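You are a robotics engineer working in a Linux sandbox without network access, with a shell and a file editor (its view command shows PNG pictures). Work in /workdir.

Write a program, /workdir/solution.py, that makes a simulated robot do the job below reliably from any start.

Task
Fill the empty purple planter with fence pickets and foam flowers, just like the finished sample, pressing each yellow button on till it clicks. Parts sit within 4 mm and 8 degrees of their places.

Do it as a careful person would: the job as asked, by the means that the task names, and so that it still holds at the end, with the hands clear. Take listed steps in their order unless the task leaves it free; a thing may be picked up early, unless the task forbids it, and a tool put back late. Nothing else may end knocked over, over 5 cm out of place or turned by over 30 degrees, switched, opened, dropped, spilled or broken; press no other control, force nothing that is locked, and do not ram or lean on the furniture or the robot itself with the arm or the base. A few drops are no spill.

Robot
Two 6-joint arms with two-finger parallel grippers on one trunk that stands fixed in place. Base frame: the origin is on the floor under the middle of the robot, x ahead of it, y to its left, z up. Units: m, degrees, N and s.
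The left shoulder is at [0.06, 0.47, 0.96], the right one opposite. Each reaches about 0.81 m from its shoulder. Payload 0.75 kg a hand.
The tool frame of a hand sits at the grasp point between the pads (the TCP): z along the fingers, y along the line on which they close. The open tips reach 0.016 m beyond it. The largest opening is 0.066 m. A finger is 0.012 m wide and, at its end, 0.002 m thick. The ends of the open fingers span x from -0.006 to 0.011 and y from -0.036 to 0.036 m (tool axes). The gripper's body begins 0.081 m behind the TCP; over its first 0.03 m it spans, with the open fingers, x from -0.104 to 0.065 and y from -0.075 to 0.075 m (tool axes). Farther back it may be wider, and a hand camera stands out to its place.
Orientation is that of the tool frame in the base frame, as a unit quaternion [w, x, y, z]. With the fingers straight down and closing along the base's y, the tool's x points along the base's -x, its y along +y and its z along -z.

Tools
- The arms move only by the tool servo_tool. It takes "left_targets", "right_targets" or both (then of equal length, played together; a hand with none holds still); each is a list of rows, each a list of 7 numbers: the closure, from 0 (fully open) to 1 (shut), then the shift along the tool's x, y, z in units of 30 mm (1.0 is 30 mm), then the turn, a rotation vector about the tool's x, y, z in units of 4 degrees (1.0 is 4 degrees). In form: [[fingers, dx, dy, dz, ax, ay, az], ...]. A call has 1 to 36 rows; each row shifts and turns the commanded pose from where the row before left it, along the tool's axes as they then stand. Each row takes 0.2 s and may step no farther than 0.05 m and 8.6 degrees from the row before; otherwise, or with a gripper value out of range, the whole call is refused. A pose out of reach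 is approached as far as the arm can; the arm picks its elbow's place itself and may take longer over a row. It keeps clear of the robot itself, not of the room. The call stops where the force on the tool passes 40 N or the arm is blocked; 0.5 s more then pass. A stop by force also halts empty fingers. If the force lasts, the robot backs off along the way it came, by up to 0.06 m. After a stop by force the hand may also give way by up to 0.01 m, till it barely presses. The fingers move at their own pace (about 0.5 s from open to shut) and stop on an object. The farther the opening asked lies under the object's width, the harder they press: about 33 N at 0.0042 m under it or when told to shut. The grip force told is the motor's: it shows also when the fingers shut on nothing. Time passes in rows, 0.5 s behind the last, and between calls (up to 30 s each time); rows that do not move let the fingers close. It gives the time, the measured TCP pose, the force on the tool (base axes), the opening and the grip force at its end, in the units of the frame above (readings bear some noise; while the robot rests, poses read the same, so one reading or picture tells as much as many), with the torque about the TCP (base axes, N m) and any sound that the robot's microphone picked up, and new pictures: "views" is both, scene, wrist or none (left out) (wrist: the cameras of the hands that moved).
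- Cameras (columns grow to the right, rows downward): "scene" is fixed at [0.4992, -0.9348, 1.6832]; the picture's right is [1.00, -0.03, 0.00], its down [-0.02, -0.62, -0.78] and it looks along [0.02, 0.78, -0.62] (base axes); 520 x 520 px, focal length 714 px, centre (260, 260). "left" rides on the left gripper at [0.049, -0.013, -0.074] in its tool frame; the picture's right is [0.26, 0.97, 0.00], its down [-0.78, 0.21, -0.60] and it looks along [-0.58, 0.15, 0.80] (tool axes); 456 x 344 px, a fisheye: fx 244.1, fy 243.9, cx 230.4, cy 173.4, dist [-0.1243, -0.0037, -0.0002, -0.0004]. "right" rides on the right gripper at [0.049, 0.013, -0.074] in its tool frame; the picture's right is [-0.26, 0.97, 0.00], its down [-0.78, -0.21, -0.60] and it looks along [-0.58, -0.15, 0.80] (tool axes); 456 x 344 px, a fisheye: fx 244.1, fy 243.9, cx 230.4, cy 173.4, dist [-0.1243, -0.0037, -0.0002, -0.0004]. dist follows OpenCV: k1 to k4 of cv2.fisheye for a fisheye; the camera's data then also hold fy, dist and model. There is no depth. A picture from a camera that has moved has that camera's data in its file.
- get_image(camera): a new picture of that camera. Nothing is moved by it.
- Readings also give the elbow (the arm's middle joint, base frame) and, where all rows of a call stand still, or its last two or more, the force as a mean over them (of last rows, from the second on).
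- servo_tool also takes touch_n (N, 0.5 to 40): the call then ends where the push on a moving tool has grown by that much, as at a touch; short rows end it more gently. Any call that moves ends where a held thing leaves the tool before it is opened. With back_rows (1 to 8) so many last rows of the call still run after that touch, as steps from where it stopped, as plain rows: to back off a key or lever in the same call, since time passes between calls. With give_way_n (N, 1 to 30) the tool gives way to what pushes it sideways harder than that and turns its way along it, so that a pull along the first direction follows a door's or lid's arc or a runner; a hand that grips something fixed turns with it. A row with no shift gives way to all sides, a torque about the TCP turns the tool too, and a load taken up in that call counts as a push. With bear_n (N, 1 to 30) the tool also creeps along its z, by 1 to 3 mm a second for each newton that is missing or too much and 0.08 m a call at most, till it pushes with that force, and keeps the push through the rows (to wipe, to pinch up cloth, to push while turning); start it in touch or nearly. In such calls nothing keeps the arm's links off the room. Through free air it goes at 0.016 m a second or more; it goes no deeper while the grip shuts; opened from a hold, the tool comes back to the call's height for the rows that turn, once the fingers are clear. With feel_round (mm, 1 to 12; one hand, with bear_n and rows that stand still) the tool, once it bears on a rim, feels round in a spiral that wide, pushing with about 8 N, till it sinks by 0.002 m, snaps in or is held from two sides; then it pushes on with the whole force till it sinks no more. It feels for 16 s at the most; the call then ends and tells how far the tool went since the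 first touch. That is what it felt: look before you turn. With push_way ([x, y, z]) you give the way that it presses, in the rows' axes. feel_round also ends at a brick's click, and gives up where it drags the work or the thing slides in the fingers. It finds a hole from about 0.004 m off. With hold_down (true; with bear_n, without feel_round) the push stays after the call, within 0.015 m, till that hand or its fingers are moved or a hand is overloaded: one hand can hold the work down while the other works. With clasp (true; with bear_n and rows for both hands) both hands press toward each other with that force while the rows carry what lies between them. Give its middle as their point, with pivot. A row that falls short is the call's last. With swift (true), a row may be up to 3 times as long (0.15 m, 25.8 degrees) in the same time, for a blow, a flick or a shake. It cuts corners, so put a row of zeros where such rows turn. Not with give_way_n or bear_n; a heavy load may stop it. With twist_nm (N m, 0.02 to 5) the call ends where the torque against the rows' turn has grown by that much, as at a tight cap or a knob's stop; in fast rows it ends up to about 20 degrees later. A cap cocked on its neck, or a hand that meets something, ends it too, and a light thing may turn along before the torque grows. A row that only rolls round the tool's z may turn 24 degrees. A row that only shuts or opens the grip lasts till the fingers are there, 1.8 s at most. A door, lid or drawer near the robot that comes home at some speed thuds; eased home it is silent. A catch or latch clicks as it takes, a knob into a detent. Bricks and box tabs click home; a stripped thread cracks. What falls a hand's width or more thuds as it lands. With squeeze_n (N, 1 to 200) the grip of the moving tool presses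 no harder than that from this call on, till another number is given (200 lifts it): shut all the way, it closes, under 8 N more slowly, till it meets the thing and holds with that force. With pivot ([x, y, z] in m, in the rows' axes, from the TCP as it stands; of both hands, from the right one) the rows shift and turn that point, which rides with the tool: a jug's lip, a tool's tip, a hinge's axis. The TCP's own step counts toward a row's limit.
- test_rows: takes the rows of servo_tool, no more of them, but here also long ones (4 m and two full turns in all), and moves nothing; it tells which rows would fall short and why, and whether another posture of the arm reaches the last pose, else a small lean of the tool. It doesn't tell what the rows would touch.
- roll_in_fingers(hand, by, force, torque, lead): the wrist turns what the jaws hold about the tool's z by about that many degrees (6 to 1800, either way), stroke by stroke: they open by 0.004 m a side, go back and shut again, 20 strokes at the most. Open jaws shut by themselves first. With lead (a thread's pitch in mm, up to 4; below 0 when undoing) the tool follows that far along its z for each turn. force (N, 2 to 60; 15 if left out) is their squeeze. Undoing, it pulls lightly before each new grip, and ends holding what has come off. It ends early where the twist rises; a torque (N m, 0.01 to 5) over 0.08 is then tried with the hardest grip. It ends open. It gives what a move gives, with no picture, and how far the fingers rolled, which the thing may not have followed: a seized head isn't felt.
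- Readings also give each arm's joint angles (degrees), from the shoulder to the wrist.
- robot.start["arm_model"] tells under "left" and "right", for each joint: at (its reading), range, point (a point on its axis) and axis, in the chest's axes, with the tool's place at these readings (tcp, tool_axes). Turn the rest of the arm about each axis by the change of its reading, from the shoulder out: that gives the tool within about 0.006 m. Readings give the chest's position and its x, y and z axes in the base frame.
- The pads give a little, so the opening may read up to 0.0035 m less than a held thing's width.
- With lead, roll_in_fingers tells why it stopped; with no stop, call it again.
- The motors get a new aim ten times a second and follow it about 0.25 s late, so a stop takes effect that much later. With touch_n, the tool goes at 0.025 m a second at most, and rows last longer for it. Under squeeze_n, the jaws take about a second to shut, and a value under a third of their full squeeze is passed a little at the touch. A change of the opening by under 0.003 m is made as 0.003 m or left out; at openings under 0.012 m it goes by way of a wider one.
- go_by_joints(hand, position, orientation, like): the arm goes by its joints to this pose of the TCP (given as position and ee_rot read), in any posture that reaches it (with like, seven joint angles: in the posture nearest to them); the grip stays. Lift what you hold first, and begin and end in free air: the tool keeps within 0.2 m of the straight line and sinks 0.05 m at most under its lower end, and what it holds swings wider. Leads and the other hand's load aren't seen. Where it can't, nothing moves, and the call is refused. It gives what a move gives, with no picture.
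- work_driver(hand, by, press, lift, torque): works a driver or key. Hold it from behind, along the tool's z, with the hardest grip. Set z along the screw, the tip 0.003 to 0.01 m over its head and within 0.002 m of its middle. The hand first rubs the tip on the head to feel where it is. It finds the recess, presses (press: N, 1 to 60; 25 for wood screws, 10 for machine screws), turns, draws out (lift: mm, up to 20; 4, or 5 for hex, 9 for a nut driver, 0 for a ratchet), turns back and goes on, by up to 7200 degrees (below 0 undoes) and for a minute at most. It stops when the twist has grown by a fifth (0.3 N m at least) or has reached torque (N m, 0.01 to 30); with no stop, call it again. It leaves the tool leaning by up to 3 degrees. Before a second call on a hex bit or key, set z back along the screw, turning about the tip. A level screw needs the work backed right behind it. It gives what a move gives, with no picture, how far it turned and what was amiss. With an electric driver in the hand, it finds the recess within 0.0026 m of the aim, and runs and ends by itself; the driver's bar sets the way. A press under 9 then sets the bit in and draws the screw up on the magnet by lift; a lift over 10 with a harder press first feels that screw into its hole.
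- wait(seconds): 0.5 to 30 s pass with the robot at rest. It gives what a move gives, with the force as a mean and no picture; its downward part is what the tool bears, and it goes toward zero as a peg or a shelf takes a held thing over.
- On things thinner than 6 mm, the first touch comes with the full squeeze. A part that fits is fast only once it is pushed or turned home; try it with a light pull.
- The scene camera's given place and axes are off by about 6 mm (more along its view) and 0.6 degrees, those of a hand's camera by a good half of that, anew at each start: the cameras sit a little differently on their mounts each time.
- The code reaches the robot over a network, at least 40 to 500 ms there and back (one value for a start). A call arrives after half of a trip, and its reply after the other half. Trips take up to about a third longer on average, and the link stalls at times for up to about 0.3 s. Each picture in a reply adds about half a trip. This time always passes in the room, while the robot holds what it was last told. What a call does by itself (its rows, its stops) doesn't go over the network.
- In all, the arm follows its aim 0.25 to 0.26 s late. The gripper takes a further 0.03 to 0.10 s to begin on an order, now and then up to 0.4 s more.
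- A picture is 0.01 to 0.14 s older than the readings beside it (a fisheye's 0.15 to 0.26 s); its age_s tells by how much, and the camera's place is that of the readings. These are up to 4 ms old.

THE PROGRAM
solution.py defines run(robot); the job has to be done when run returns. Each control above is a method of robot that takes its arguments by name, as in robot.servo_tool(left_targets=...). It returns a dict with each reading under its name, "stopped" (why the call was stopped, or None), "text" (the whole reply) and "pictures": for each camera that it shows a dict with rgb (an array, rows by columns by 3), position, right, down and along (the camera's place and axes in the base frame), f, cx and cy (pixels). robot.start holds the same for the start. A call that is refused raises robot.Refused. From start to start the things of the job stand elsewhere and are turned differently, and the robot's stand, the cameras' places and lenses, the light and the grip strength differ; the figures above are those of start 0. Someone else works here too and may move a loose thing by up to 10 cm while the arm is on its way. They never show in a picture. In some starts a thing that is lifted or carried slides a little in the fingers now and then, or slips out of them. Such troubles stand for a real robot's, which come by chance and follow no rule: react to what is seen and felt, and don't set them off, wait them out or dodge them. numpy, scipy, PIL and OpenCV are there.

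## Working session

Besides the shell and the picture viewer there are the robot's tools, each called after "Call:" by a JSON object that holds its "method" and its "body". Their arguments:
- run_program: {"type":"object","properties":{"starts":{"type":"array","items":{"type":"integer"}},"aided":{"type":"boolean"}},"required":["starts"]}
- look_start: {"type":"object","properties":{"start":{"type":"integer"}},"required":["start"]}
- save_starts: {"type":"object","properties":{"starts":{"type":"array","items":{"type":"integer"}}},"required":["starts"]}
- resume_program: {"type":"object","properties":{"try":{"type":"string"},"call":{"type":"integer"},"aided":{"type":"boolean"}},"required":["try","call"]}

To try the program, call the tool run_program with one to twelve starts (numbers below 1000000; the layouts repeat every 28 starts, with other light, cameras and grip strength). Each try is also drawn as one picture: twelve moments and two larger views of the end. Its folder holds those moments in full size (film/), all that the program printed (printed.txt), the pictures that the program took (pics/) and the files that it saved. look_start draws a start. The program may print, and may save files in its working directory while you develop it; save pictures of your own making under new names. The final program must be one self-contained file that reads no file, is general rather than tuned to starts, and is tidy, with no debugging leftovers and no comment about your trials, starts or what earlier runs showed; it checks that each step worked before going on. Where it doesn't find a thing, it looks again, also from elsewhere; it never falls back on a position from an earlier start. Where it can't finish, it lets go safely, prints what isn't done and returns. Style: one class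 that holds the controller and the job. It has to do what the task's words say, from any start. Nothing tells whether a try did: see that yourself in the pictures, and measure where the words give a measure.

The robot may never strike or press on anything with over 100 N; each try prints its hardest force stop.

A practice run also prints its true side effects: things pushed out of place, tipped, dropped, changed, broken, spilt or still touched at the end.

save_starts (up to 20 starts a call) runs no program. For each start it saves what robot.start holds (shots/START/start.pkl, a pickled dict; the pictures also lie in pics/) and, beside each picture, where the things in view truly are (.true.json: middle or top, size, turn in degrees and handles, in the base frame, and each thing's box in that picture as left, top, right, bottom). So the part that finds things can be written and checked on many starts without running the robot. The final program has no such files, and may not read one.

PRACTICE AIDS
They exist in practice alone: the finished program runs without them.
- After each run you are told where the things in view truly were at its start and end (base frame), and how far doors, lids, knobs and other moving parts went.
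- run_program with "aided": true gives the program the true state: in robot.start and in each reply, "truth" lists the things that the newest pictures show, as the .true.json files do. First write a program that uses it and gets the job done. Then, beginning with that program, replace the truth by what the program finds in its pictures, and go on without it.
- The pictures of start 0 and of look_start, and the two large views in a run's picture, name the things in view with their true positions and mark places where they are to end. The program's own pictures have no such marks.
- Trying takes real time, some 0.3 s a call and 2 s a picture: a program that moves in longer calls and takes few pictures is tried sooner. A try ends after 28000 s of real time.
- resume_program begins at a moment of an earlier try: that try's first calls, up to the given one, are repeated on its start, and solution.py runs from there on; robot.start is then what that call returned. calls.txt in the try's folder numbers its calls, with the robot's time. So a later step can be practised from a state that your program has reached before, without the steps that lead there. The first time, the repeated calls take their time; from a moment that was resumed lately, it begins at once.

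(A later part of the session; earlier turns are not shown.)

```bash
cd /workdir && cat src/00_head.py
```

```text
"""Fills the empty planter with pickets and flowers so that it matches the sample.

Lengths are in millimetres and angles in radians; poses are 4 x 4 matrices.
"""
from functools import lru_cache
from itertools import islice, permutations, product
from types import SimpleNamespace as Record

import cv2
import numpy as np
from scipy.ndimage import gaussian_filter1d
from scipy.spatial.transform import Rotation
import pickle, time, traceback  #DBG

DEG = np.pi / 180
UP = np.array([0.0, 0.0, 1.0])
HANDS = ("left", "right")

# The arms.
SHOULDERS = {"left": np.array([60.0, 470, 960]), "right": np.array([60.0, -470, 960])}
JOINT_SIGNS = {"left": np.array([-1, 1, 1, -1, 1, -1]), "right": np.ones(6)}
UPPER_ARM, ELBOW_KINK = np.hypot(300, 60), np.arctan2(60, 300)
FOREARM, WRIST_TO_TCP = 300.0, 199.7
JOINT_LOW = np.array([-150, -95, 29, -120, 18, -168]) * DEG
JOINT_HIGH = np.array([150, 67.5, 165, 120, 120, 168]) * DEG
FRICTION_LAG = np.array([0.18, 1.17, 0.5, 0.2, 0.3, 0.28]) * DEG
FRICTION_SAMPLES = FRICTION_LAG + np.outer([-1.3, -0.5, 0, 0.5, 1.3], [0.05, 0.16, 0.14, 0.08, 0.1, 0.08]) * DEG
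SHOULDER_STIFFNESS = 5300 / DEG  # N mm per radian
GRAVITY_SAG = np.array([0, -0.45, 0, 0, 0, 0]) * DEG
FULL_OPENING = 66.0

# The outline of a finger in the tool frame, with y counted from its gripping face.
FINGER_TIP = np.array([[8.8, 0.66, 17.4], [-1.1, 0.17, 16.3]])
FINGER_FAR, FINGER_NEAR = np.array([-17.2, 4.5, -30]), np.array([13.9, 11.7, -8])
FINGER_ROOT = np.array([[x, y, -52] for x in (-25, 28) for y in (5, 30)])
PAD_X, TIP_Z = 3.9, 16.5

# The hand's bulky parts as boxes in the tool frame: the rail, two cameras and the wrist.
HAND_BOXES = np.array([[(-22, -75, -98), (22, 75, -70)], [(40, -23, -95), (66, 23, -66)],
                       [(-104, -25, -135), (-50, 25, -81)], [(-35, -35, -235), (35, 35, -98)]], float)
HAND_CORNERS = np.array([corner for box in HAND_BOXES for corner in product(*box.T)])

# The things of the job. A rack's frame is in the middle of its top, a part's at its foot.
TABLE = 760.0
SAFE_HEIGHT = TABLE + 158
RACKS = {
    "planter": Record(size=(180, 70, 36), colour="lavender", hole_y=-12, slot_y=24, hole_depth=24, slot_depth=24),
    "holder": Record(size=(190, 80, 22), colour="wood", hole_y=-22, slot_y=20, hole_depth=19, slot_depth=16),
}
HOLE_X, SLOT_X = (-55, 0, 55), (-67.5, -22.5, 22.5, 67.5)
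LEAF = np.array([(6.1, -14.0), (10.4, -19.5), (13, -21.4), (24.9, -20.8), (17.8, -13.7), (15, -12.3)])
PICKETS = {"short picket": (100, "blue"), "tall picket": (125, "white")}
STEMS = {"short stem": (73, "green"), "medium stem": (95, "green"), "tall stem": (120, "green")}
BLOSSOMS = {"red blossom": (8, "red"), "orange blossom": (8, "orange"), "pink blossom": (8, "pink")}
STICKS = {**PICKETS, **STEMS}
PARTS = {**STICKS, **BLOSSOMS, "button": (12, "yellow"), "pin": (7, "green")}
PIN, BLOSSOM_WIDTH = 15, 42
WORK_AREA, MAP_STEP = ((150, 700), (-450, 680)), 2

# Colour classes: ranges of hue, saturation and value.
COLOURS = {
    "lavender": ((252, 312), (0.14, 0.7), (0.1, 2)),
    "wood": ((15, 42), (0.2, 0.9), (0.1, 2)),
    "green": ((52, 162), (0.16, 2), (0.04, 2)),
    "blue": ((198, 245), (0.14, 0.8), (0.1, 2)),
    "white": ((-175, 185), (-1, 0.34), (0.22, 2)),
    "red": ((-16, 9), (0.63, 2), (0.42, 2)),
    "orange": ((14, 37), (0.48, 2), (0.55, 2)),
    "pink": ((-46, -12), (0.33, 0.68), (0.58, 2)),
    "yellow": ((34, 68), (0.45, 2), (0.2, 2)),
    "dark": ((-175, 185), (-1, 2), (-1, 0.2)),
    "dull": ((-175, 185), (-1, 0.3), (-1, 0.55)),
}


# ---------------------------------------------------------------- geometry

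def unit(vectors):
    return vectors / np.maximum(np.linalg.norm(vectors, axis=-1, keepdims=True), 1e-12)


def spin(vector):
    return Rotation.from_rotvec(vector).as_matrix()


def about(axis, angles):
    """Rotation matrices about the axis with that number."""
    angles = np.asarray(angles, float)
    first, second = (axis + 1) % 3, (axis + 2) % 3
    matrix = np.zeros(angles.shape + (3, 3))
    matrix[..., axis, axis] = 1
    matrix[..., first, first] = matrix[..., second, second] = np.cos(angles)
    matrix[..., second, first] = np.sin(angles)
    matrix[..., first, second] = -np.sin(angles)
    return matrix


def frame(rotation=np.eye(3), origin=(0, 0, 0)):
    origin = np.asarray(origin, float)
    pose = np.zeros(np.broadcast_shapes(rotation.shape[:-2], origin.shape[:-1]) + (4, 4))
    pose[..., :3, :3], pose[..., :3, 3], pose[..., 3, 3] = rotation, origin, 1
    return pose


def flat_pose(x, y, z, yaw):
    return frame(about(2, yaw), np.stack(np.broadcast_arrays(x, y, z), -1))


def invert(pose):
    rotation = np.swapaxes(pose[..., :3, :3], -1, -2)
    return frame(rotation, -np.einsum("...ij,...j->...i", rotation, pose[..., :3, 3]))


def apply(pose, points):
    return np.asarray(points, float) @ np.swapaxes(pose[..., :3, :3], -1, -2) + (
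        pose[:3, 3] if pose.ndim == 2 else pose[..., None, :3, 3])


def shifted(pose, shift):
    return frame(pose[..., :3, :3], pose[..., :3, 3] + shift)


def nudged(pose, twist):
    """The pose shifted and turned about its own origin, both along its parent's axes."""
    return frame(spin(twist[3:]) @ pose[:3, :3], pose[:3, 3] + twist[:3])


def twist_between(start, end):
    turn = Rotation.from_matrix(end[:3, :3] @ start[:3, :3].T).as_rotvec()
    return np.r_[end[:3, 3] - start[:3, 3], turn]


def yaw_of(pose):
    return np.arctan2(pose[1, 0], pose[0, 0])


def turned(pose, turn, pivot):
    """The pose turned about a point by a rotation vector (or by each of several)."""
    rotation = spin(turn)
    return frame(rotation, pivot - rotation @ pivot) @ pose


def tool_rotation(heading, tilt):
    """Fingers down, leaning by tilt toward heading, with the camera on the lower side."""
    return about(2, heading) @ about(1, -np.asarray(tilt, float)) @ np.diag([-1.0, 1, -1])


def spread(shift, turn, axes=np.eye(3), lever=(0, 0, 0)):
    """A pose's covariance from standard deviations (mm, degrees) along the given axes.

    The lever leads from the point that the pose turns about to its origin."""
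    root = np.kron(np.eye(2), axes) * np.r_[np.ones(3) * shift, np.ones(3) * turn * DEG]
    root[:3] += np.cross(root[3:].T, lever).T
    return root @ root.T


# ---------------------------------------------------------------- kinematics

PARKING = {"left": frame(tool_rotation(0.25, 0), (340, 545, 1080)), "right": frame(tool_rotation(-0.25, 0), (340, -545, 1080))}


def arm_chain(hand, joints):
    """The elbow, the wrist, the tool's pose and the six joint axes."""
    joints = np.asarray(joints, float)
    waist = about(2, joints[..., 0])
    elbow = SHOULDERS[hand] + (waist @ about(1, joints[..., 1] + ELBOW_KINK))[..., 2] * UPPER_ARM
    forearm = waist @ about(1, joints[..., 1] + joints[..., 2])
    wrist = elbow + forearm[..., 2] * FOREARM
    rolled = forearm @ about(2, joints[..., 3])
    tool = rolled @ about(1, joints[..., 4]) @ about(2, joints[..., 5])
    axes = [waist[..., 2], waist[..., 1], waist[..., 1], forearm[..., 2], rolled[..., 1], tool[..., 2]]
    return elbow, wrist, frame(tool, wrist + tool[..., 2] * WRIST_TO_TCP), axes


def tool_pose(hand, joints):
    return arm_chain(hand, joints)[2]


def joints_for(hand, pose):
    """The joint angles for a tool pose; out of reach the elbow comes out straight."""
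    rotation = pose[..., :3, :3]
    x, y, z = np.moveaxis(pose[..., :3, 3] - rotation[..., 2] * WRIST_TO_TCP - SHOULDERS[hand], -1, 0)
    waist, radius = np.arctan2(y, x), np.hypot(x, y)
    cosine = np.clip((radius ** 2 + z ** 2 - UPPER_ARM ** 2 - FOREARM ** 2) / (2 * UPPER_ARM * FOREARM), -1, 1)
    bend = np.arccos(cosine)
    lean = np.arctan2(radius, z) - np.arctan2(FOREARM * np.sin(bend), UPPER_ARM + FOREARM * cosine)
    rest = np.swapaxes(about(2, waist) @ about(1, lean + bend), -1, -2) @ rotation
    return np.stack([waist, lean - ELBOW_KINK, bend + ELBOW_KINK, np.arctan2(rest[..., 1, 2], rest[..., 0, 2]),
                     np.arccos(np.clip(rest[..., 2, 2], -1, 1)), np.arctan2(rest[..., 2, 1], -rest[..., 2, 0])], -1)


def arm_jacobian(hand, joints, point):
    """How a point that rides with the tool shifts and turns with each joint."""
    elbow, wrist, _, axes = arm_chain(hand, joints)
    pivots = np.array([SHOULDERS[hand], SHOULDERS[hand], elbow, wrist, wrist, wrist])
    return np.c_[np.cross(axes, point - pivots), axes].T


# ---------------------------------------------------------------- shapes

def ring(radius, z, centre=(0, 0), count=20):
    angles = np.arange(count) * 2 * np.pi / count
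    return np.c_[centre[0] + radius * np.cos(angles), centre[1] + radius * np.sin(angles), np.full(count, z)]


def lathe(*profile, centre=(0, 0)):
    return np.vstack([ring(radius, z, centre) for radius, z in profile])


def petal_centres():
    return ring(15, 0, count=6)[:, [1, 0]]


@lru_cache(None)
def pieces_of(kind, sunk=0):
    """The convex pieces of a thing, as corner points, without the part that is sunk in a rack."""
    if kind in RACKS:
        length, width, height = RACKS[kind].size
        return [np.array([(a * (length / 2 - x), b * (width / 2 - y), z) for a, b in product((-1, 1), repeat=2)
                          for x, y in ((0, 3), (0.9, 0.9), (3, 0)) for z in (0, -height)])]
    top = PARTS[kind][0]
    if kind in PICKETS:
        outline = [(-10, sunk), (10, sunk), (10, top - 11), (0, top), (-10, top - 11)]
        return [np.array([(x, y, z) for x, z in outline for y in (-2, 2)], float)]
    if kind in STEMS:
        collar = top - PIN
        return [lathe((4, sunk), (4, collar - 6.5)), lathe((4, collar - 6.5), (8, collar - 1), (8, collar)),
                lathe((2, collar), (2, top - 3), (0.8, top))]
    if kind == "pin":  # as far as it stands out of a blossom
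        return [lathe((2, 0), (2, top - 3), (0.8, top))]
    if kind in BLOSSOMS:
        return [lathe((8, 0), (8, top), centre=centre) for centre in petal_centres()] + [lathe((13, 0), (13, top))]
    return [lathe((7, 0), (8.5, 1.5), (8.5, 7.5), (7.3, 10), (5, 11.6), (2, top))]


@lru_cache(None)
def markings_of(kind):
    """Outlines on a thing's top; they have its colour to their right when seen from above."""
    if kind in BLOSSOMS:
        arcs = [centre + 8 * np.c_[np.cos(angles), np.sin(angles)] for centre in petal_centres()
                for angles in [np.arctan2(*centre[::-1]) + np.linspace(96, -96, 11) * DEG]]
        return [ring(2.9, PARTS[kind][0]), np.c_[np.vstack(arcs), np.full(66, PARTS[kind][0])]]
    if kind not in RACKS:
        return []
    leaf, rack = np.c_[LEAF, np.zeros(len(LEAF))], RACKS[kind]
    slot = np.array([(-10.6, -2.6, 0), (10.6, -2.6, 0), (10.6, 2.6, 0), (-10.6, 2.6, 0)])
    leaves = [side + (x, 0, 0) for x in HOLE_X for side in (leaf, leaf[::-1] * (-1, 1, 1))]
    return ([ring(4.6, 0, (x, rack.hole_y)) for x in HOLE_X] + [slot + (x, rack.slot_y, 0) for x in SLOT_X]
            + (leaves if kind == "planter" else []))


def spins_of(kind):
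    """The turns about its own axis after which a part looks the same."""
    count = 2 if kind in PICKETS else 6 if kind in BLOSSOMS else 24
    return frame(about(2, np.arange(count) * 2 * np.pi / count))


def lying_pose(kind, x, y, yaw):
    """The pose of a part on the table; a stick lies with its middle there and its top toward yaw."""
    if kind not in STICKS:
        return flat_pose(x, y, TABLE, yaw)
    length = PARTS[kind][0]
    rise, height = (4 / (length - PIN), 4) if kind in STEMS else (0, 2)
    rotation = about(2, yaw + np.pi / 2) @ about(0, np.pi / 2 - rise)
    return frame(rotation, np.array([x, y, TABLE + height]) - rotation[:, 2] * (length / 2, length / 2, 0))


def is_upright(pose):
    return pose[2, 2] > 0.9


# ---------------------------------------------------------------- grasps and room for the hand

def grasp(heading, tilt, pad, height, width, cost):
    """A grasp in a part's frame that puts a point of the pads on the part's axis, at that height."""
    rotation = tool_rotation(heading * DEG, tilt * DEG)
    pad = np.array([pad[0], 0.0, pad[1]])
    return Record(pose=frame(rotation, height * UP - rotation @ pad), pad=pad, width=width,
                  opening=max(width + 13, 24 * (width == 8)), cost=cost + 1.2 * (tilt / 35) ** 2)


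def tip_grasp(heading, tilt, lowest, width, cost=0.0):
    """A grasp with the very ends of the fingers, which reach down to that height."""
    sine, cosine = np.sin(tilt * DEG), np.cos(tilt * DEG)
    return grasp(heading, tilt, (PAD_X + 2 * sine, 12), lowest + 5.3 * cosine + (5.6 - 2 * sine) * sine, width, cost)


@lru_cache(None)
def grasps_of(kind):
    top, grasps = PARTS[kind][0], []
    for tilt in (0, 10, 18, 25, 31, 36, 42, 48, 56):
        sine, cosine = np.sin(tilt * DEG), np.cos(tilt * DEG)
        seen = 48 / max(sine - 0.06 * cosine, 0.1)  # held any higher, the foot is out of the picture
        if kind in PICKETS:
            grasps += [grasp(0, tilt, (PAD_X, 9), min(top - 22, seen), 4, 1.0),
                       grasp(90, tilt, (PAD_X, 9), min(top - 25, seen), 20, 0.0)]
        elif kind in STEMS:
            grasps.append(tip_grasp(0, tilt, top - PIN + 1.5, 4))
            height = min(top - PIN - (12 + 8 * cosine + 2.7 * sine) / max(sine - 0.34 * cosine, 0.1), seen)
            if height > 42:  # the shaft, with the collar behind the fingers
                grasps.append(grasp(0, tilt, (PAD_X, 9), height, 8, 0.5))
        elif tilt < 45:
            grasps.append(tip_grasp(90, tilt, 1.2, BLOSSOM_WIDTH) if kind in BLOSSOMS else tip_grasp(0, tilt, 2.0, 17))
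    if kind in STICKS:  # for a stick that lies on the table
        heading, width, height = (90, 20, 56) if kind in PICKETS else (0, 8, min(56, top - PIN - 33))
        grasps += [grasp(heading, tilt, (1, 14.5), height, width, 3.0) if height > 35
                   else tip_grasp(0, tilt, top - PIN + 1.5, 4, 3.0) for tilt in (56, 64)]
        grasps.append(grasp(heading, 90, (PAD_X, 15), top / 2 - 6, width, 0.0))
    return grasps


def bulk_of(kind, pose):
    """Balls (x, y, z, radius) that fill a part and whatever it overhangs."""
    top = PARTS[kind][0]
    if kind in PICKETS:
        balls = [(x, 0, z, 3) for x in (-7, 0, 7) for z in np.arange(top - 3 - abs(x), 0, -12)]
    elif kind in STEMS:
        balls = [(0, 0, top - 2, 3)] + [(0, 0, z, 8) for z in np.arange(top - PIN - 4, 0, -11)]
    elif kind in BLOSSOMS:
        balls = [(x, y, z, 8) for x, y in petal_centres() for z in np.arange(2, TABLE - pose[2, 3], -14)]
    else:
        balls = [(0, 0, 4, 9)]
    balls = np.array(balls, float)
    return np.c_[apply(pose, balls[:, :3]), balls[:, 3]]


def gaps_to_hand(points, opening):
    """About how far points in the tool frame are from the hand."""
    x, y, z = np.moveaxis(points.astype(np.float32), -1, 0)
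    back = np.maximum(17.5 - z, 0)
    excess = [abs(x - 3.6 + 0.045 * back) - np.minimum(5.3 + 0.295 * back, 27),
              abs(y) - opening / 2 - np.minimum(1.2 + 0.45 * back, 28), abs(z + 26) - 43.5]
< truncated lines 333-397 >
...45, 300)
        angle = np.interp(reach, table * np.polyval([*view.dist[::-1], 1], table ** 2), table)
    rays = np.concatenate([unit(offsets) * np.sin(angle)[..., None], np.cos(angle)[..., None]], -1)
    rays = rays @ view.pose[:3, :3].T
    return view.pose[:3, 3] + rays * ((height - view.pose[2, 3]) / np.minimum(rays[..., 2:], -1e-3))


def in_picture(view, pixels, border=4):
    size = np.array(view.rgb.shape[1::-1])
    inside = np.all((pixels >= border) & (pixels < size - 1 - border), -1)
    if view.dist is not None:
        inside &= np.linalg.norm(pixels - view.centre, axis=-1) < 222 - border
    return inside


def sample(image, pixels):
    """Interpolated picture values at an array of pixels."""
    flat = pixels.reshape(-1, 2).astype(np.float32)
    padded = np.resize(flat, (-(-len(flat) // 1000) * 1000, 2)).reshape(-1, 1000, 2)
    values = cv2.remap(image, padded, None, cv2.INTER_LINEAR, borderMode=cv2.BORDER_REPLICATE)
    return values.reshape(-1, *image.shape[2:])[:len(flat)].reshape(pixels.shape[:-1] + image.shape[2:])


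def likeness(rgb, colour):
    """How well colours (0 to 255) belong to a class, from 0 to 1."""
    hsv = cv2.cvtColor(rgb.reshape(-1, 1, 3).astype(np.float32) / 255, cv2.COLOR_RGB2HSV).reshape(rgb.shape)
    hues, saturations, values = COLOURS[colour]
    middle = np.mean(hues)
    hue = (hsv[..., 0] - middle + 180) % 360 - 180 + middle
    score = 1
    for value, (low, high), soft in ((hue, hues, 8), (hsv[..., 1], saturations, 0.08), (hsv[..., 2], values, 0.08)):
        if high - low < 360:
            score = score * np.clip(0.5 + np.minimum(value - low, high - value) / soft, 0, 1)
    return (score * (1 - likeness(rgb, "lavender")) if colour == "white" else score).astype(np.float32)


def colour_map(view, colour):
    if colour not in view.maps:
        view.maps[colour] = likeness(cv2.GaussianBlur(view.rgb, (0, 0), 0.6), colour)
    return view.maps[colour]


def walk(view, corners, spacing):
    """Points about evenly spaced in the picture along a closed outline, with their directions."""
    steps = np.roll(corners, -1, 0) - corners
    pixels = project(view, corners)
    lengths = np.minimum(np.linalg.norm(np.roll(pixels, -1, 0) - pixels, axis=1), 500) + 1e-6
    ends = np.cumsum(lengths)
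    count = max(int(ends[-1] / spacing), 6)
    marks = (np.arange(count) + 0.5) * ends[-1] / count
    side = np.searchsorted(ends, marks)
    share = 1 - (ends[side] - marks) / lengths[side]
    return corners[side] + share[:, None] * steps[side], unit(steps[side])


def silhouettes(view, pieces):
    """The outlines of convex pieces as the camera sees them, clockwise in the picture."""
    outlines = []
    for corners in pieces:
        rays = unit(corners - view.pose[:3, 3])
        ahead = unit(rays.mean(0))
        right = unit(np.cross(ahead, (0.31, 0.83, 0.47)))
        flat = rays @ np.c_[right, np.cross(ahead, right)] / np.maximum(rays @ ahead, 0.05)[:, None]
        outlines.append(corners[cv2.convexHull(flat.astype(np.float32), returnPoints=False)[:, 0]])
    return outlines


def covered(view, outline, points, margin):
    """Which points are seen within a convex outline that is widened by an angle."""
    rays = outline - view.pose[:3, 3]
    inward = unit(np.cross(rays, np.roll(rays, -1, 0)))
    return np.all(unit(points - view.pose[:3, 3]) @ inward.T > -margin, 1)


def finger_pieces(opening):
    corners = np.vstack([FINGER_TIP, FINGER_FAR, FINGER_NEAR, FINGER_ROOT]) + (0, opening / 2, 0)
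    return [corners, corners * (1, -1, 1)]


def finger_edges(opening):
    """Points and directions along those edges of the fingers that the hand's camera sees sharply."""
    points, directions = [], []
    for side in (-1, 1):
        near_tip, far_tip, far, near = finger_pieces(opening)[0][:4] * (1, side, 1)
        for start, end, count in ((near_tip, far_tip, 4), (far_tip, far, 12), (near, near_tip, 10)):
            points.append(start + np.linspace(0.15, 0.85, count)[:, None] * (end - start))
            directions.append(np.tile(-side * unit(end - start), (count, 1)))
    return np.vstack(points), np.vstack(directions)


def at_foot(view, pose, points, directions):
    """Which points of a stick's outline lie across the end of its foot."""
    pixels, normals = edge_normals(view, points, directions)
    outward = unit(project(view, points - pose[:3, 2]) - pixels)
    return (apply(invert(pose), points)[:, 2] < 0.1) & (np.sum(outward * normals, 1) > 0.7)


def edge_points(view, kind, pose, sunk=0, spacing=3.0):
    """Points and directions along a thing's edges; its own colour lies to their right.

    A stick may be sunk into a rack by some millimetres, a blossom between the fingers that squash it."""
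    if kind == "fingers":
        points, directions = finger_edges(view.opening)
        return apply(pose, points), directions @ pose[:3, :3].T
    pieces = [piece[piece[:, 2] == 0] if kind in RACKS else piece for piece in pieces_of(kind, sunk)]
    outlines = [] if kind in BLOSSOMS else silhouettes(view, [apply(pose, piece) for piece in pieces])
    scale = (1 - sunk / BLOSSOM_WIDTH * (kind in BLOSSOMS), 1, 1)
    found = [walk(view, apply(pose, marking * scale), spacing) for marking in markings_of(kind)]
    for outline in outlines:
        points, directions = walk(view, outline, spacing / 3)
        free = np.arange(len(points)) % 3 == 0
        if kind in STICKS and not sunk:  # the short end of the foot tells much
            free |= at_foot(view, pose, points, directions)
        for other in outlines:
            if other is not outline:
                free &= ~covered(view, other, points, 0.003)
        if sunk:  # the rim of a hole is no edge of the stick in it
            free &= apply(invert(pose), points)[:, 2] > sunk + 0.5
        if kind in RACKS:  # the two edges of a narrow side face can't be told apart
            pixels, normals = edge_normals(view, points, directions)
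            side = np.sum((project(view, points - RACKS[kind].size[2] * UP) - pixels) * normals, 1)
            free &= (side < 0.5) | (side > 8)
        found.append((points[free], directions[free]))
    return [np.vstack(column) for column in zip(*found)]


def edge_normals(view, points, directions):
    """The pixels of edge points and the outward normals there."""
    pixels = project(view, points)
    along = unit(project(view, points + 0.1 * directions) - pixels)
    return pixels, along[:, ::-1] * (1, -1)


def find_edges(view, pixels, normals, kind, reach, faded):
    """The offsets along the normals at which the colour ends, and whether such an edge was seen.

    At the faded points a thing may look grey, as it mirrors what it stands on."""
    offsets = np.arange(-reach - 3, reach + 3.01, 0.5)
    line = pixels[:, None] + offsets[:, None] * normals[:, None]
    across = normals[:, None, ::-1] * (0.8, -0.8)
    profile = sum(sample(view.rgb, line + side * across) for side in (-1, 0, 1)) / 3
    slope = np.linalg.norm(gaussian_filter1d(profile, 1.4, axis=1, order=1, mode="nearest"), axis=2)
    gain = np.clip(175 / (profile.max((1, 2), keepdims=True) + 1), 1, 2 if kind in PARTS else 1)  # for shadows
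    own, brightness = likeness(profile * gain, colour_of(kind)), profile.sum(2) + 1
    own = np.maximum(own, faded[:, None] * likeness(profile, "dull")) if faded.any() else own
    inside, outside = np.maximum(own[:, :-12], own[:, 3:-9]), np.minimum(own[:, 12:], own[:, 9:-3])
    if kind in RACKS or kind in BLOSSOMS:  # a top ends at its darker side faces as well
        outside = outside * np.minimum(brightness[:, 10:-2] / brightness[:, 2:-10], 1) ** 4
    before, here, after = slope[:, 5:-7], slope[:, 6:-6], slope[:, 7:-5]
    score = np.sqrt(here) * inside * (1 - 0.7 * outside) * (here >= before) * (here >= after) * (here > 2.5)
    best = np.argmax(score * np.exp(-0.5 * (offsets[6:-6] / (1.2 * reach)) ** 2), 1)
    before, here, after, score = (value[np.arange(len(best)), best] for value in (before, here, after, score))
    fine = 0.25 * (before - after) / np.minimum(before - 2 * here + after, -1e-6)
    return offsets[6:-6][best] + np.clip(fine, -0.25, 0.25), score > 0.7


def colour_of(kind):
    return "dark" if kind == "fingers" else RACKS[kind].colour if kind in RACKS else PARTS[kind][1]


def hidden(view, points, screens):
    """Which points lie behind one of the screens, which are the outlines of other things."""
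    found = np.zeros(len(points), bool)
    distances = np.linalg.norm(points - view.pose[:3, 3], axis=1)
    for outline in screens:
        behind = distances > np.linalg.norm(outline - view.pose[:3, 3], axis=1).min()
        behind &= points[:, 2] < outline[:, 2].max() - 0.5
        if behind.any():
            found |= behind & covered(view, outline, points, 2 / view.focal[0])
    return found


def best_shift(view, kind, pose, shifts, screens=(), sunk=0):
    """Shifts a thing so that its edges lie best on its colour's borders.

    The score is the mean contrast there; the weight grows with the length of the edges in view."""
    points, directions = edge_points(view, kind, pose, sunk, spacing=4.0)
    every = 1 + len(points) // 150
    points, directions = points[::every], directions[::every]
    if not len(points):
        return Record(pose=pose, score=0.0, weight=0)
    _, normals = edge_normals(view, points, directions)
    pixels = project(view, points + shifts[:, None])
    image, reach = colour_map(view, colour_of(kind)), 2.0 if view.camera in HANDS else 1.4
    contrast = sample(image, pixels - reach * normals) - sample(image, pixels + reach * normals)
    counted = in_picture(view, pixels) & ~hidden(view, points, screens)
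    scores = np.sum(contrast * counted, 1) / (0.8 * counted.sum(1) + 0.2 * len(points))
    best = np.argmax(scores - 1e-3 * np.linalg.norm(shifts, axis=1))
    return Record(pose=shifted(pose, shifts[best]), score=scores[best], weight=every * counted[best].sum())


@lru_cache(50)
def grid(*spans, step):
    """Shifts that fill a box with these half widths."""
    return np.array(list(product(*[np.arange(-(span // step), span // step + 1) * step for span in spans])), float)


def fit_edges(view, kind, pose, prior, screens=(), sunk=0, reaches=(5, 3, 2), expected=None):
    """Lays a thing's edges on those in the picture; prior is the covariance of the expected pose."""
    expected = pose if expected is None else expected
    stiffness = np.linalg.inv(prior)
    result = Record(pose=pose, information=np.zeros((6, 6)), count=0, share=0.0, foot=0.0)
    for reach in reaches:
        points, directions = edge_points(view, kind, pose, sunk, 1.5 if kind == "pin" else 3.0)
        pixels, normals = edge_normals(view, points, directions)
        free = in_picture(view, pixels) & ~hidden(view, points, screens)
        free &= np.maximum(*sample(view.rgb, pixels + 3 * normals * [[[1]], [[-1]]]).max(2)) > 32  # not in the dark
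        if free.sum() < 6:
            break
        local, pixels, normals = apply(invert(pose), points[free]), pixels[free], normals[free]
        foot = at_foot(view, pose, points[free], directions[free])
        offsets, seen = find_edges(view, pixels, normals, kind, reach, (local[:, 2] < sunk + 18) & (kind in STEMS))
        targets = pixels + offsets[:, None] * normals
        for scale in (reach, reach * 0.6, reach * 0.45):
            points = apply(pose, local)
            pixels = project(view, points)
            errors = np.sum((targets - pixels) * normals, 1)
            slopes = np.sum((project(view, points + 0.01 * np.eye(3)[:, None]) - pixels) * normals, 2).T / 0.01
            jacobian = np.c_[slopes, np.cross(points - pose[:3, 3], slopes)]
            weighted = jacobian.T * seen / (1 + (errors / scale) ** 2) ** 2 / 0.7 ** 2
            information = weighted @ jacobian
            step = np.linalg.solve(information + stiffness, weighted @ errors - stiffness @ twist_between(expected, pose))
            pose = nudged(pose, step)
        matched = seen & (abs(errors) < 1.0)
        result = Record(pose=pose, information=information, count=len(local), share=matched.mean(),
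                        foot=matched[foot].sum() / max(foot.sum(), 3))
        result.dbg = (targets, seen, matched, errors)  #DBG
    return result


def plan_view(views, screens, colour, height):
    """Points that cover the work area at a height, and how much of a colour the views show there."""
    x, y = np.meshgrid(np.arange(*WORK_AREA[0], MAP_STEP), np.arange(*WORK_AREA[1], MAP_STEP), indexing="ij")
    points = np.c_[x.ravel(), y.ravel(), np.full(x.size, height)]
    total, weights = np.zeros(x.size, np.float32), np.zeros(x.size, np.float32)
    for view, outlines in zip(views, screens):
        pixels, blocked = project(view, points), np.zeros(view.rgb.shape[:2], np.float32)
        for outline in outlines:
            cv2.fillPoly(blocked, [np.int32(project(view, walk(view, outline, 4)[0]))], 1)
        rays = view.pose[:3, 3] - points
        distances = np.linalg.norm(rays, axis=1)
        weight = np.minimum(view.focal[0] / distances * (np.maximum(rays[:, 2], 0) / distances) ** 1.5, 1) ** 2
        weight *= in_picture(view, pixels) * (1 - sample(blocked, pixels))
        total += weight * sample(colour_map(view, colour), pixels)
        weights += weight
    return points, (total / (weights + 0.005)).reshape(x.shape)


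def sightings(views, screens, kind, least):
    """Yields x, y, yaw and score of patches that have a thing's colour and outline, the best first."""
    if kind in RACKS:
        length, width, height = RACKS[kind].size
        core, margin, strictness = (length / 2 - 8, width / 2 - 8, 5), 11, 0.7
    elif kind in STICKS:
        height, radius = 4, 7 if kind in PICKETS else 3
        core, margin, strictness = (PARTS[kind][0] / 2 - radius - 3, 0, radius), 6.5, 1.5
    else:
        height, core, margin, strictness = 7, (0, 0, 17 if kind in BLOSSOMS else 6), 9, 1.5
    points, image = plan_view(views, screens, colour_of(kind), TABLE + height)
    half = (np.hypot(*core[:2]) + core[2] + margin + 8) // MAP_STEP
    offsets = np.meshgrid(*[np.arange(-half, half + 1) * MAP_STEP] * 2, indexing="ij")
    yaws, responses = np.arange(0, np.pi, 6 * DEG if core[0] else np.pi), []
    for yaw in yaws:
        along, across = abs(np.tensordot(about(2, -yaw)[:2, :2], offsets, 1))
        distance = np.hypot(np.maximum(along - core[0], 0), np.maximum(across - core[1], 0)) - core[2]
        inside, around = distance <= 0, (distance > margin) & (distance < margin + 6)
        responses.append(cv2.filter2D(image, -1, np.float32(inside / inside.sum() - strictness * around / around.sum())))
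    scores, yaws = np.max(responses, 0).ravel(), yaws[np.argmax(responses, 0)].ravel()
    while scores.max() > least:
        best = np.argmax(scores)
        yield *points[best, :2], yaws[best], scores[best]
        scores[np.linalg.norm(points - points[best], axis=1) < max(16, 0.8 * core[0] + 1.5 * core[2])] = -1
```

```bash
cd /workdir && sed -n 330,400p src/00_head.py
```

```text
    back = np.maximum(17.5 - z, 0)
    excess = [abs(x - 3.6 + 0.045 * back) - np.minimum(5.3 + 0.295 * back, 27),
              abs(y) - opening / 2 - np.minimum(1.2 + 0.45 * back, 28), abs(z + 26) - 43.5]
    squares = sum(np.maximum(side, 0) ** 2 for side in excess)
    for low, high in HAND_BOXES:
        excess = [np.maximum(abs(value - middle) - half, 0) for value, middle, half
                  in zip((x, y, z), (low + high) / 2, (high - low) / 2)]
        squares = np.minimum(squares, sum(side ** 2 for side in excess))
    return np.sqrt(squares)


def hand_points(opening):
    """Points on the lower side of the hand, in the tool frame."""
    fingers = [(x, side * (opening / 2 + 1.2 + 0.45 * back), 17.3 - back) for back in (0, 8, 17, 27, 38)
               for x in (9 + 0.25 * back, -1.5 - 0.34 * back) for side in (-1, 1)]
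    return np.vstack([fingers, HAND_CORNERS, [(x, y, -70) for x in (-22, 22) for y in (-38, 38)]])


def gaps_to_rack(points, kind, pose):
    local = apply(invert(pose), points)
    excess = np.concatenate([abs(local[..., :2]) - np.array(RACKS[kind].size[:2]) / 2, local[..., 2:]], -1)
    return np.linalg.norm(np.maximum(excess, 0), axis=-1)


def crowding(gaps):
    return np.where(gaps < 1.5, np.inf, 6 * (np.maximum(12 - gaps, 0) / 10) ** 2)


def posture_cost(joints):
    """How awkward a posture is: a stretched elbow reads forces badly, a straight wrist turns over."""
    angles = np.moveaxis(joints / DEG, -1, 0)
    cost = (3 * (np.maximum(50 - angles[2], 0) / 20) ** 2 + 1.5 * (np.maximum(38 - angles[4], 0) / 15) ** 2
            + 0.5 * (angles[3] / 90) ** 2 + 0.6 * (angles[5] / 150) ** 4)
    return np.where(np.all((joints > JOINT_LOW) & (joints < JOINT_HIGH), -1), cost, np.inf)


def within_reach(hand, pose, pivot):
    """The tool pose, leant toward the shoulder about a point as far as it takes to reach it."""
    axis = unit(np.cross(pivot - SHOULDERS[hand], UP))
    poses = turned(pose, np.arange(0, 60, 0.5)[:, None] * DEG * axis, pivot)
    return poses[np.argmax(joints_for(hand, poses)[:, 2] > JOINT_LOW[2])]


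# ---------------------------------------------------------------- pictures

def pixels_of(view, points):
    """The pixels of points given in the camera's frame."""
    radius = np.maximum(np.hypot(points[..., 0], points[..., 1]), 1e-9)
    angle = np.arctan2(radius, points[..., 2])
    if view.dist is None:
        reach = np.tan(np.minimum(angle, 1.4))
    else:
        reach = np.where(angle < 1.4, angle * np.polyval([*view.dist[::-1], 1], angle ** 2), 3)
    return view.centre + view.focal * points[..., :2] * (reach / radius)[..., None]


def project(view, points):
    return pixels_of(view, (points - view.pose[:3, 3]) @ view.pose[:3, :3])


def on_plane(view, pixels, height):
    """Where the rays through these pixels meet a level plane."""
    offsets = (np.asarray(pixels, float) - view.centre) / view.focal
    reach = np.linalg.norm(offsets, axis=-1)
    if view.dist is None:
        angle = np.arctan(reach)
    else:
        table = np.linspace(0, 1.45, 300)
        angle = np.interp(reach, table * np.polyval([*view.dist[::-1], 1], table ** 2), table)
    rays = np.concatenate([unit(offsets) * np.sin(angle)[..., None], np.cos(angle)[..., None]], -1)
    rays = rays @ view.pose[:3, :3].T
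```

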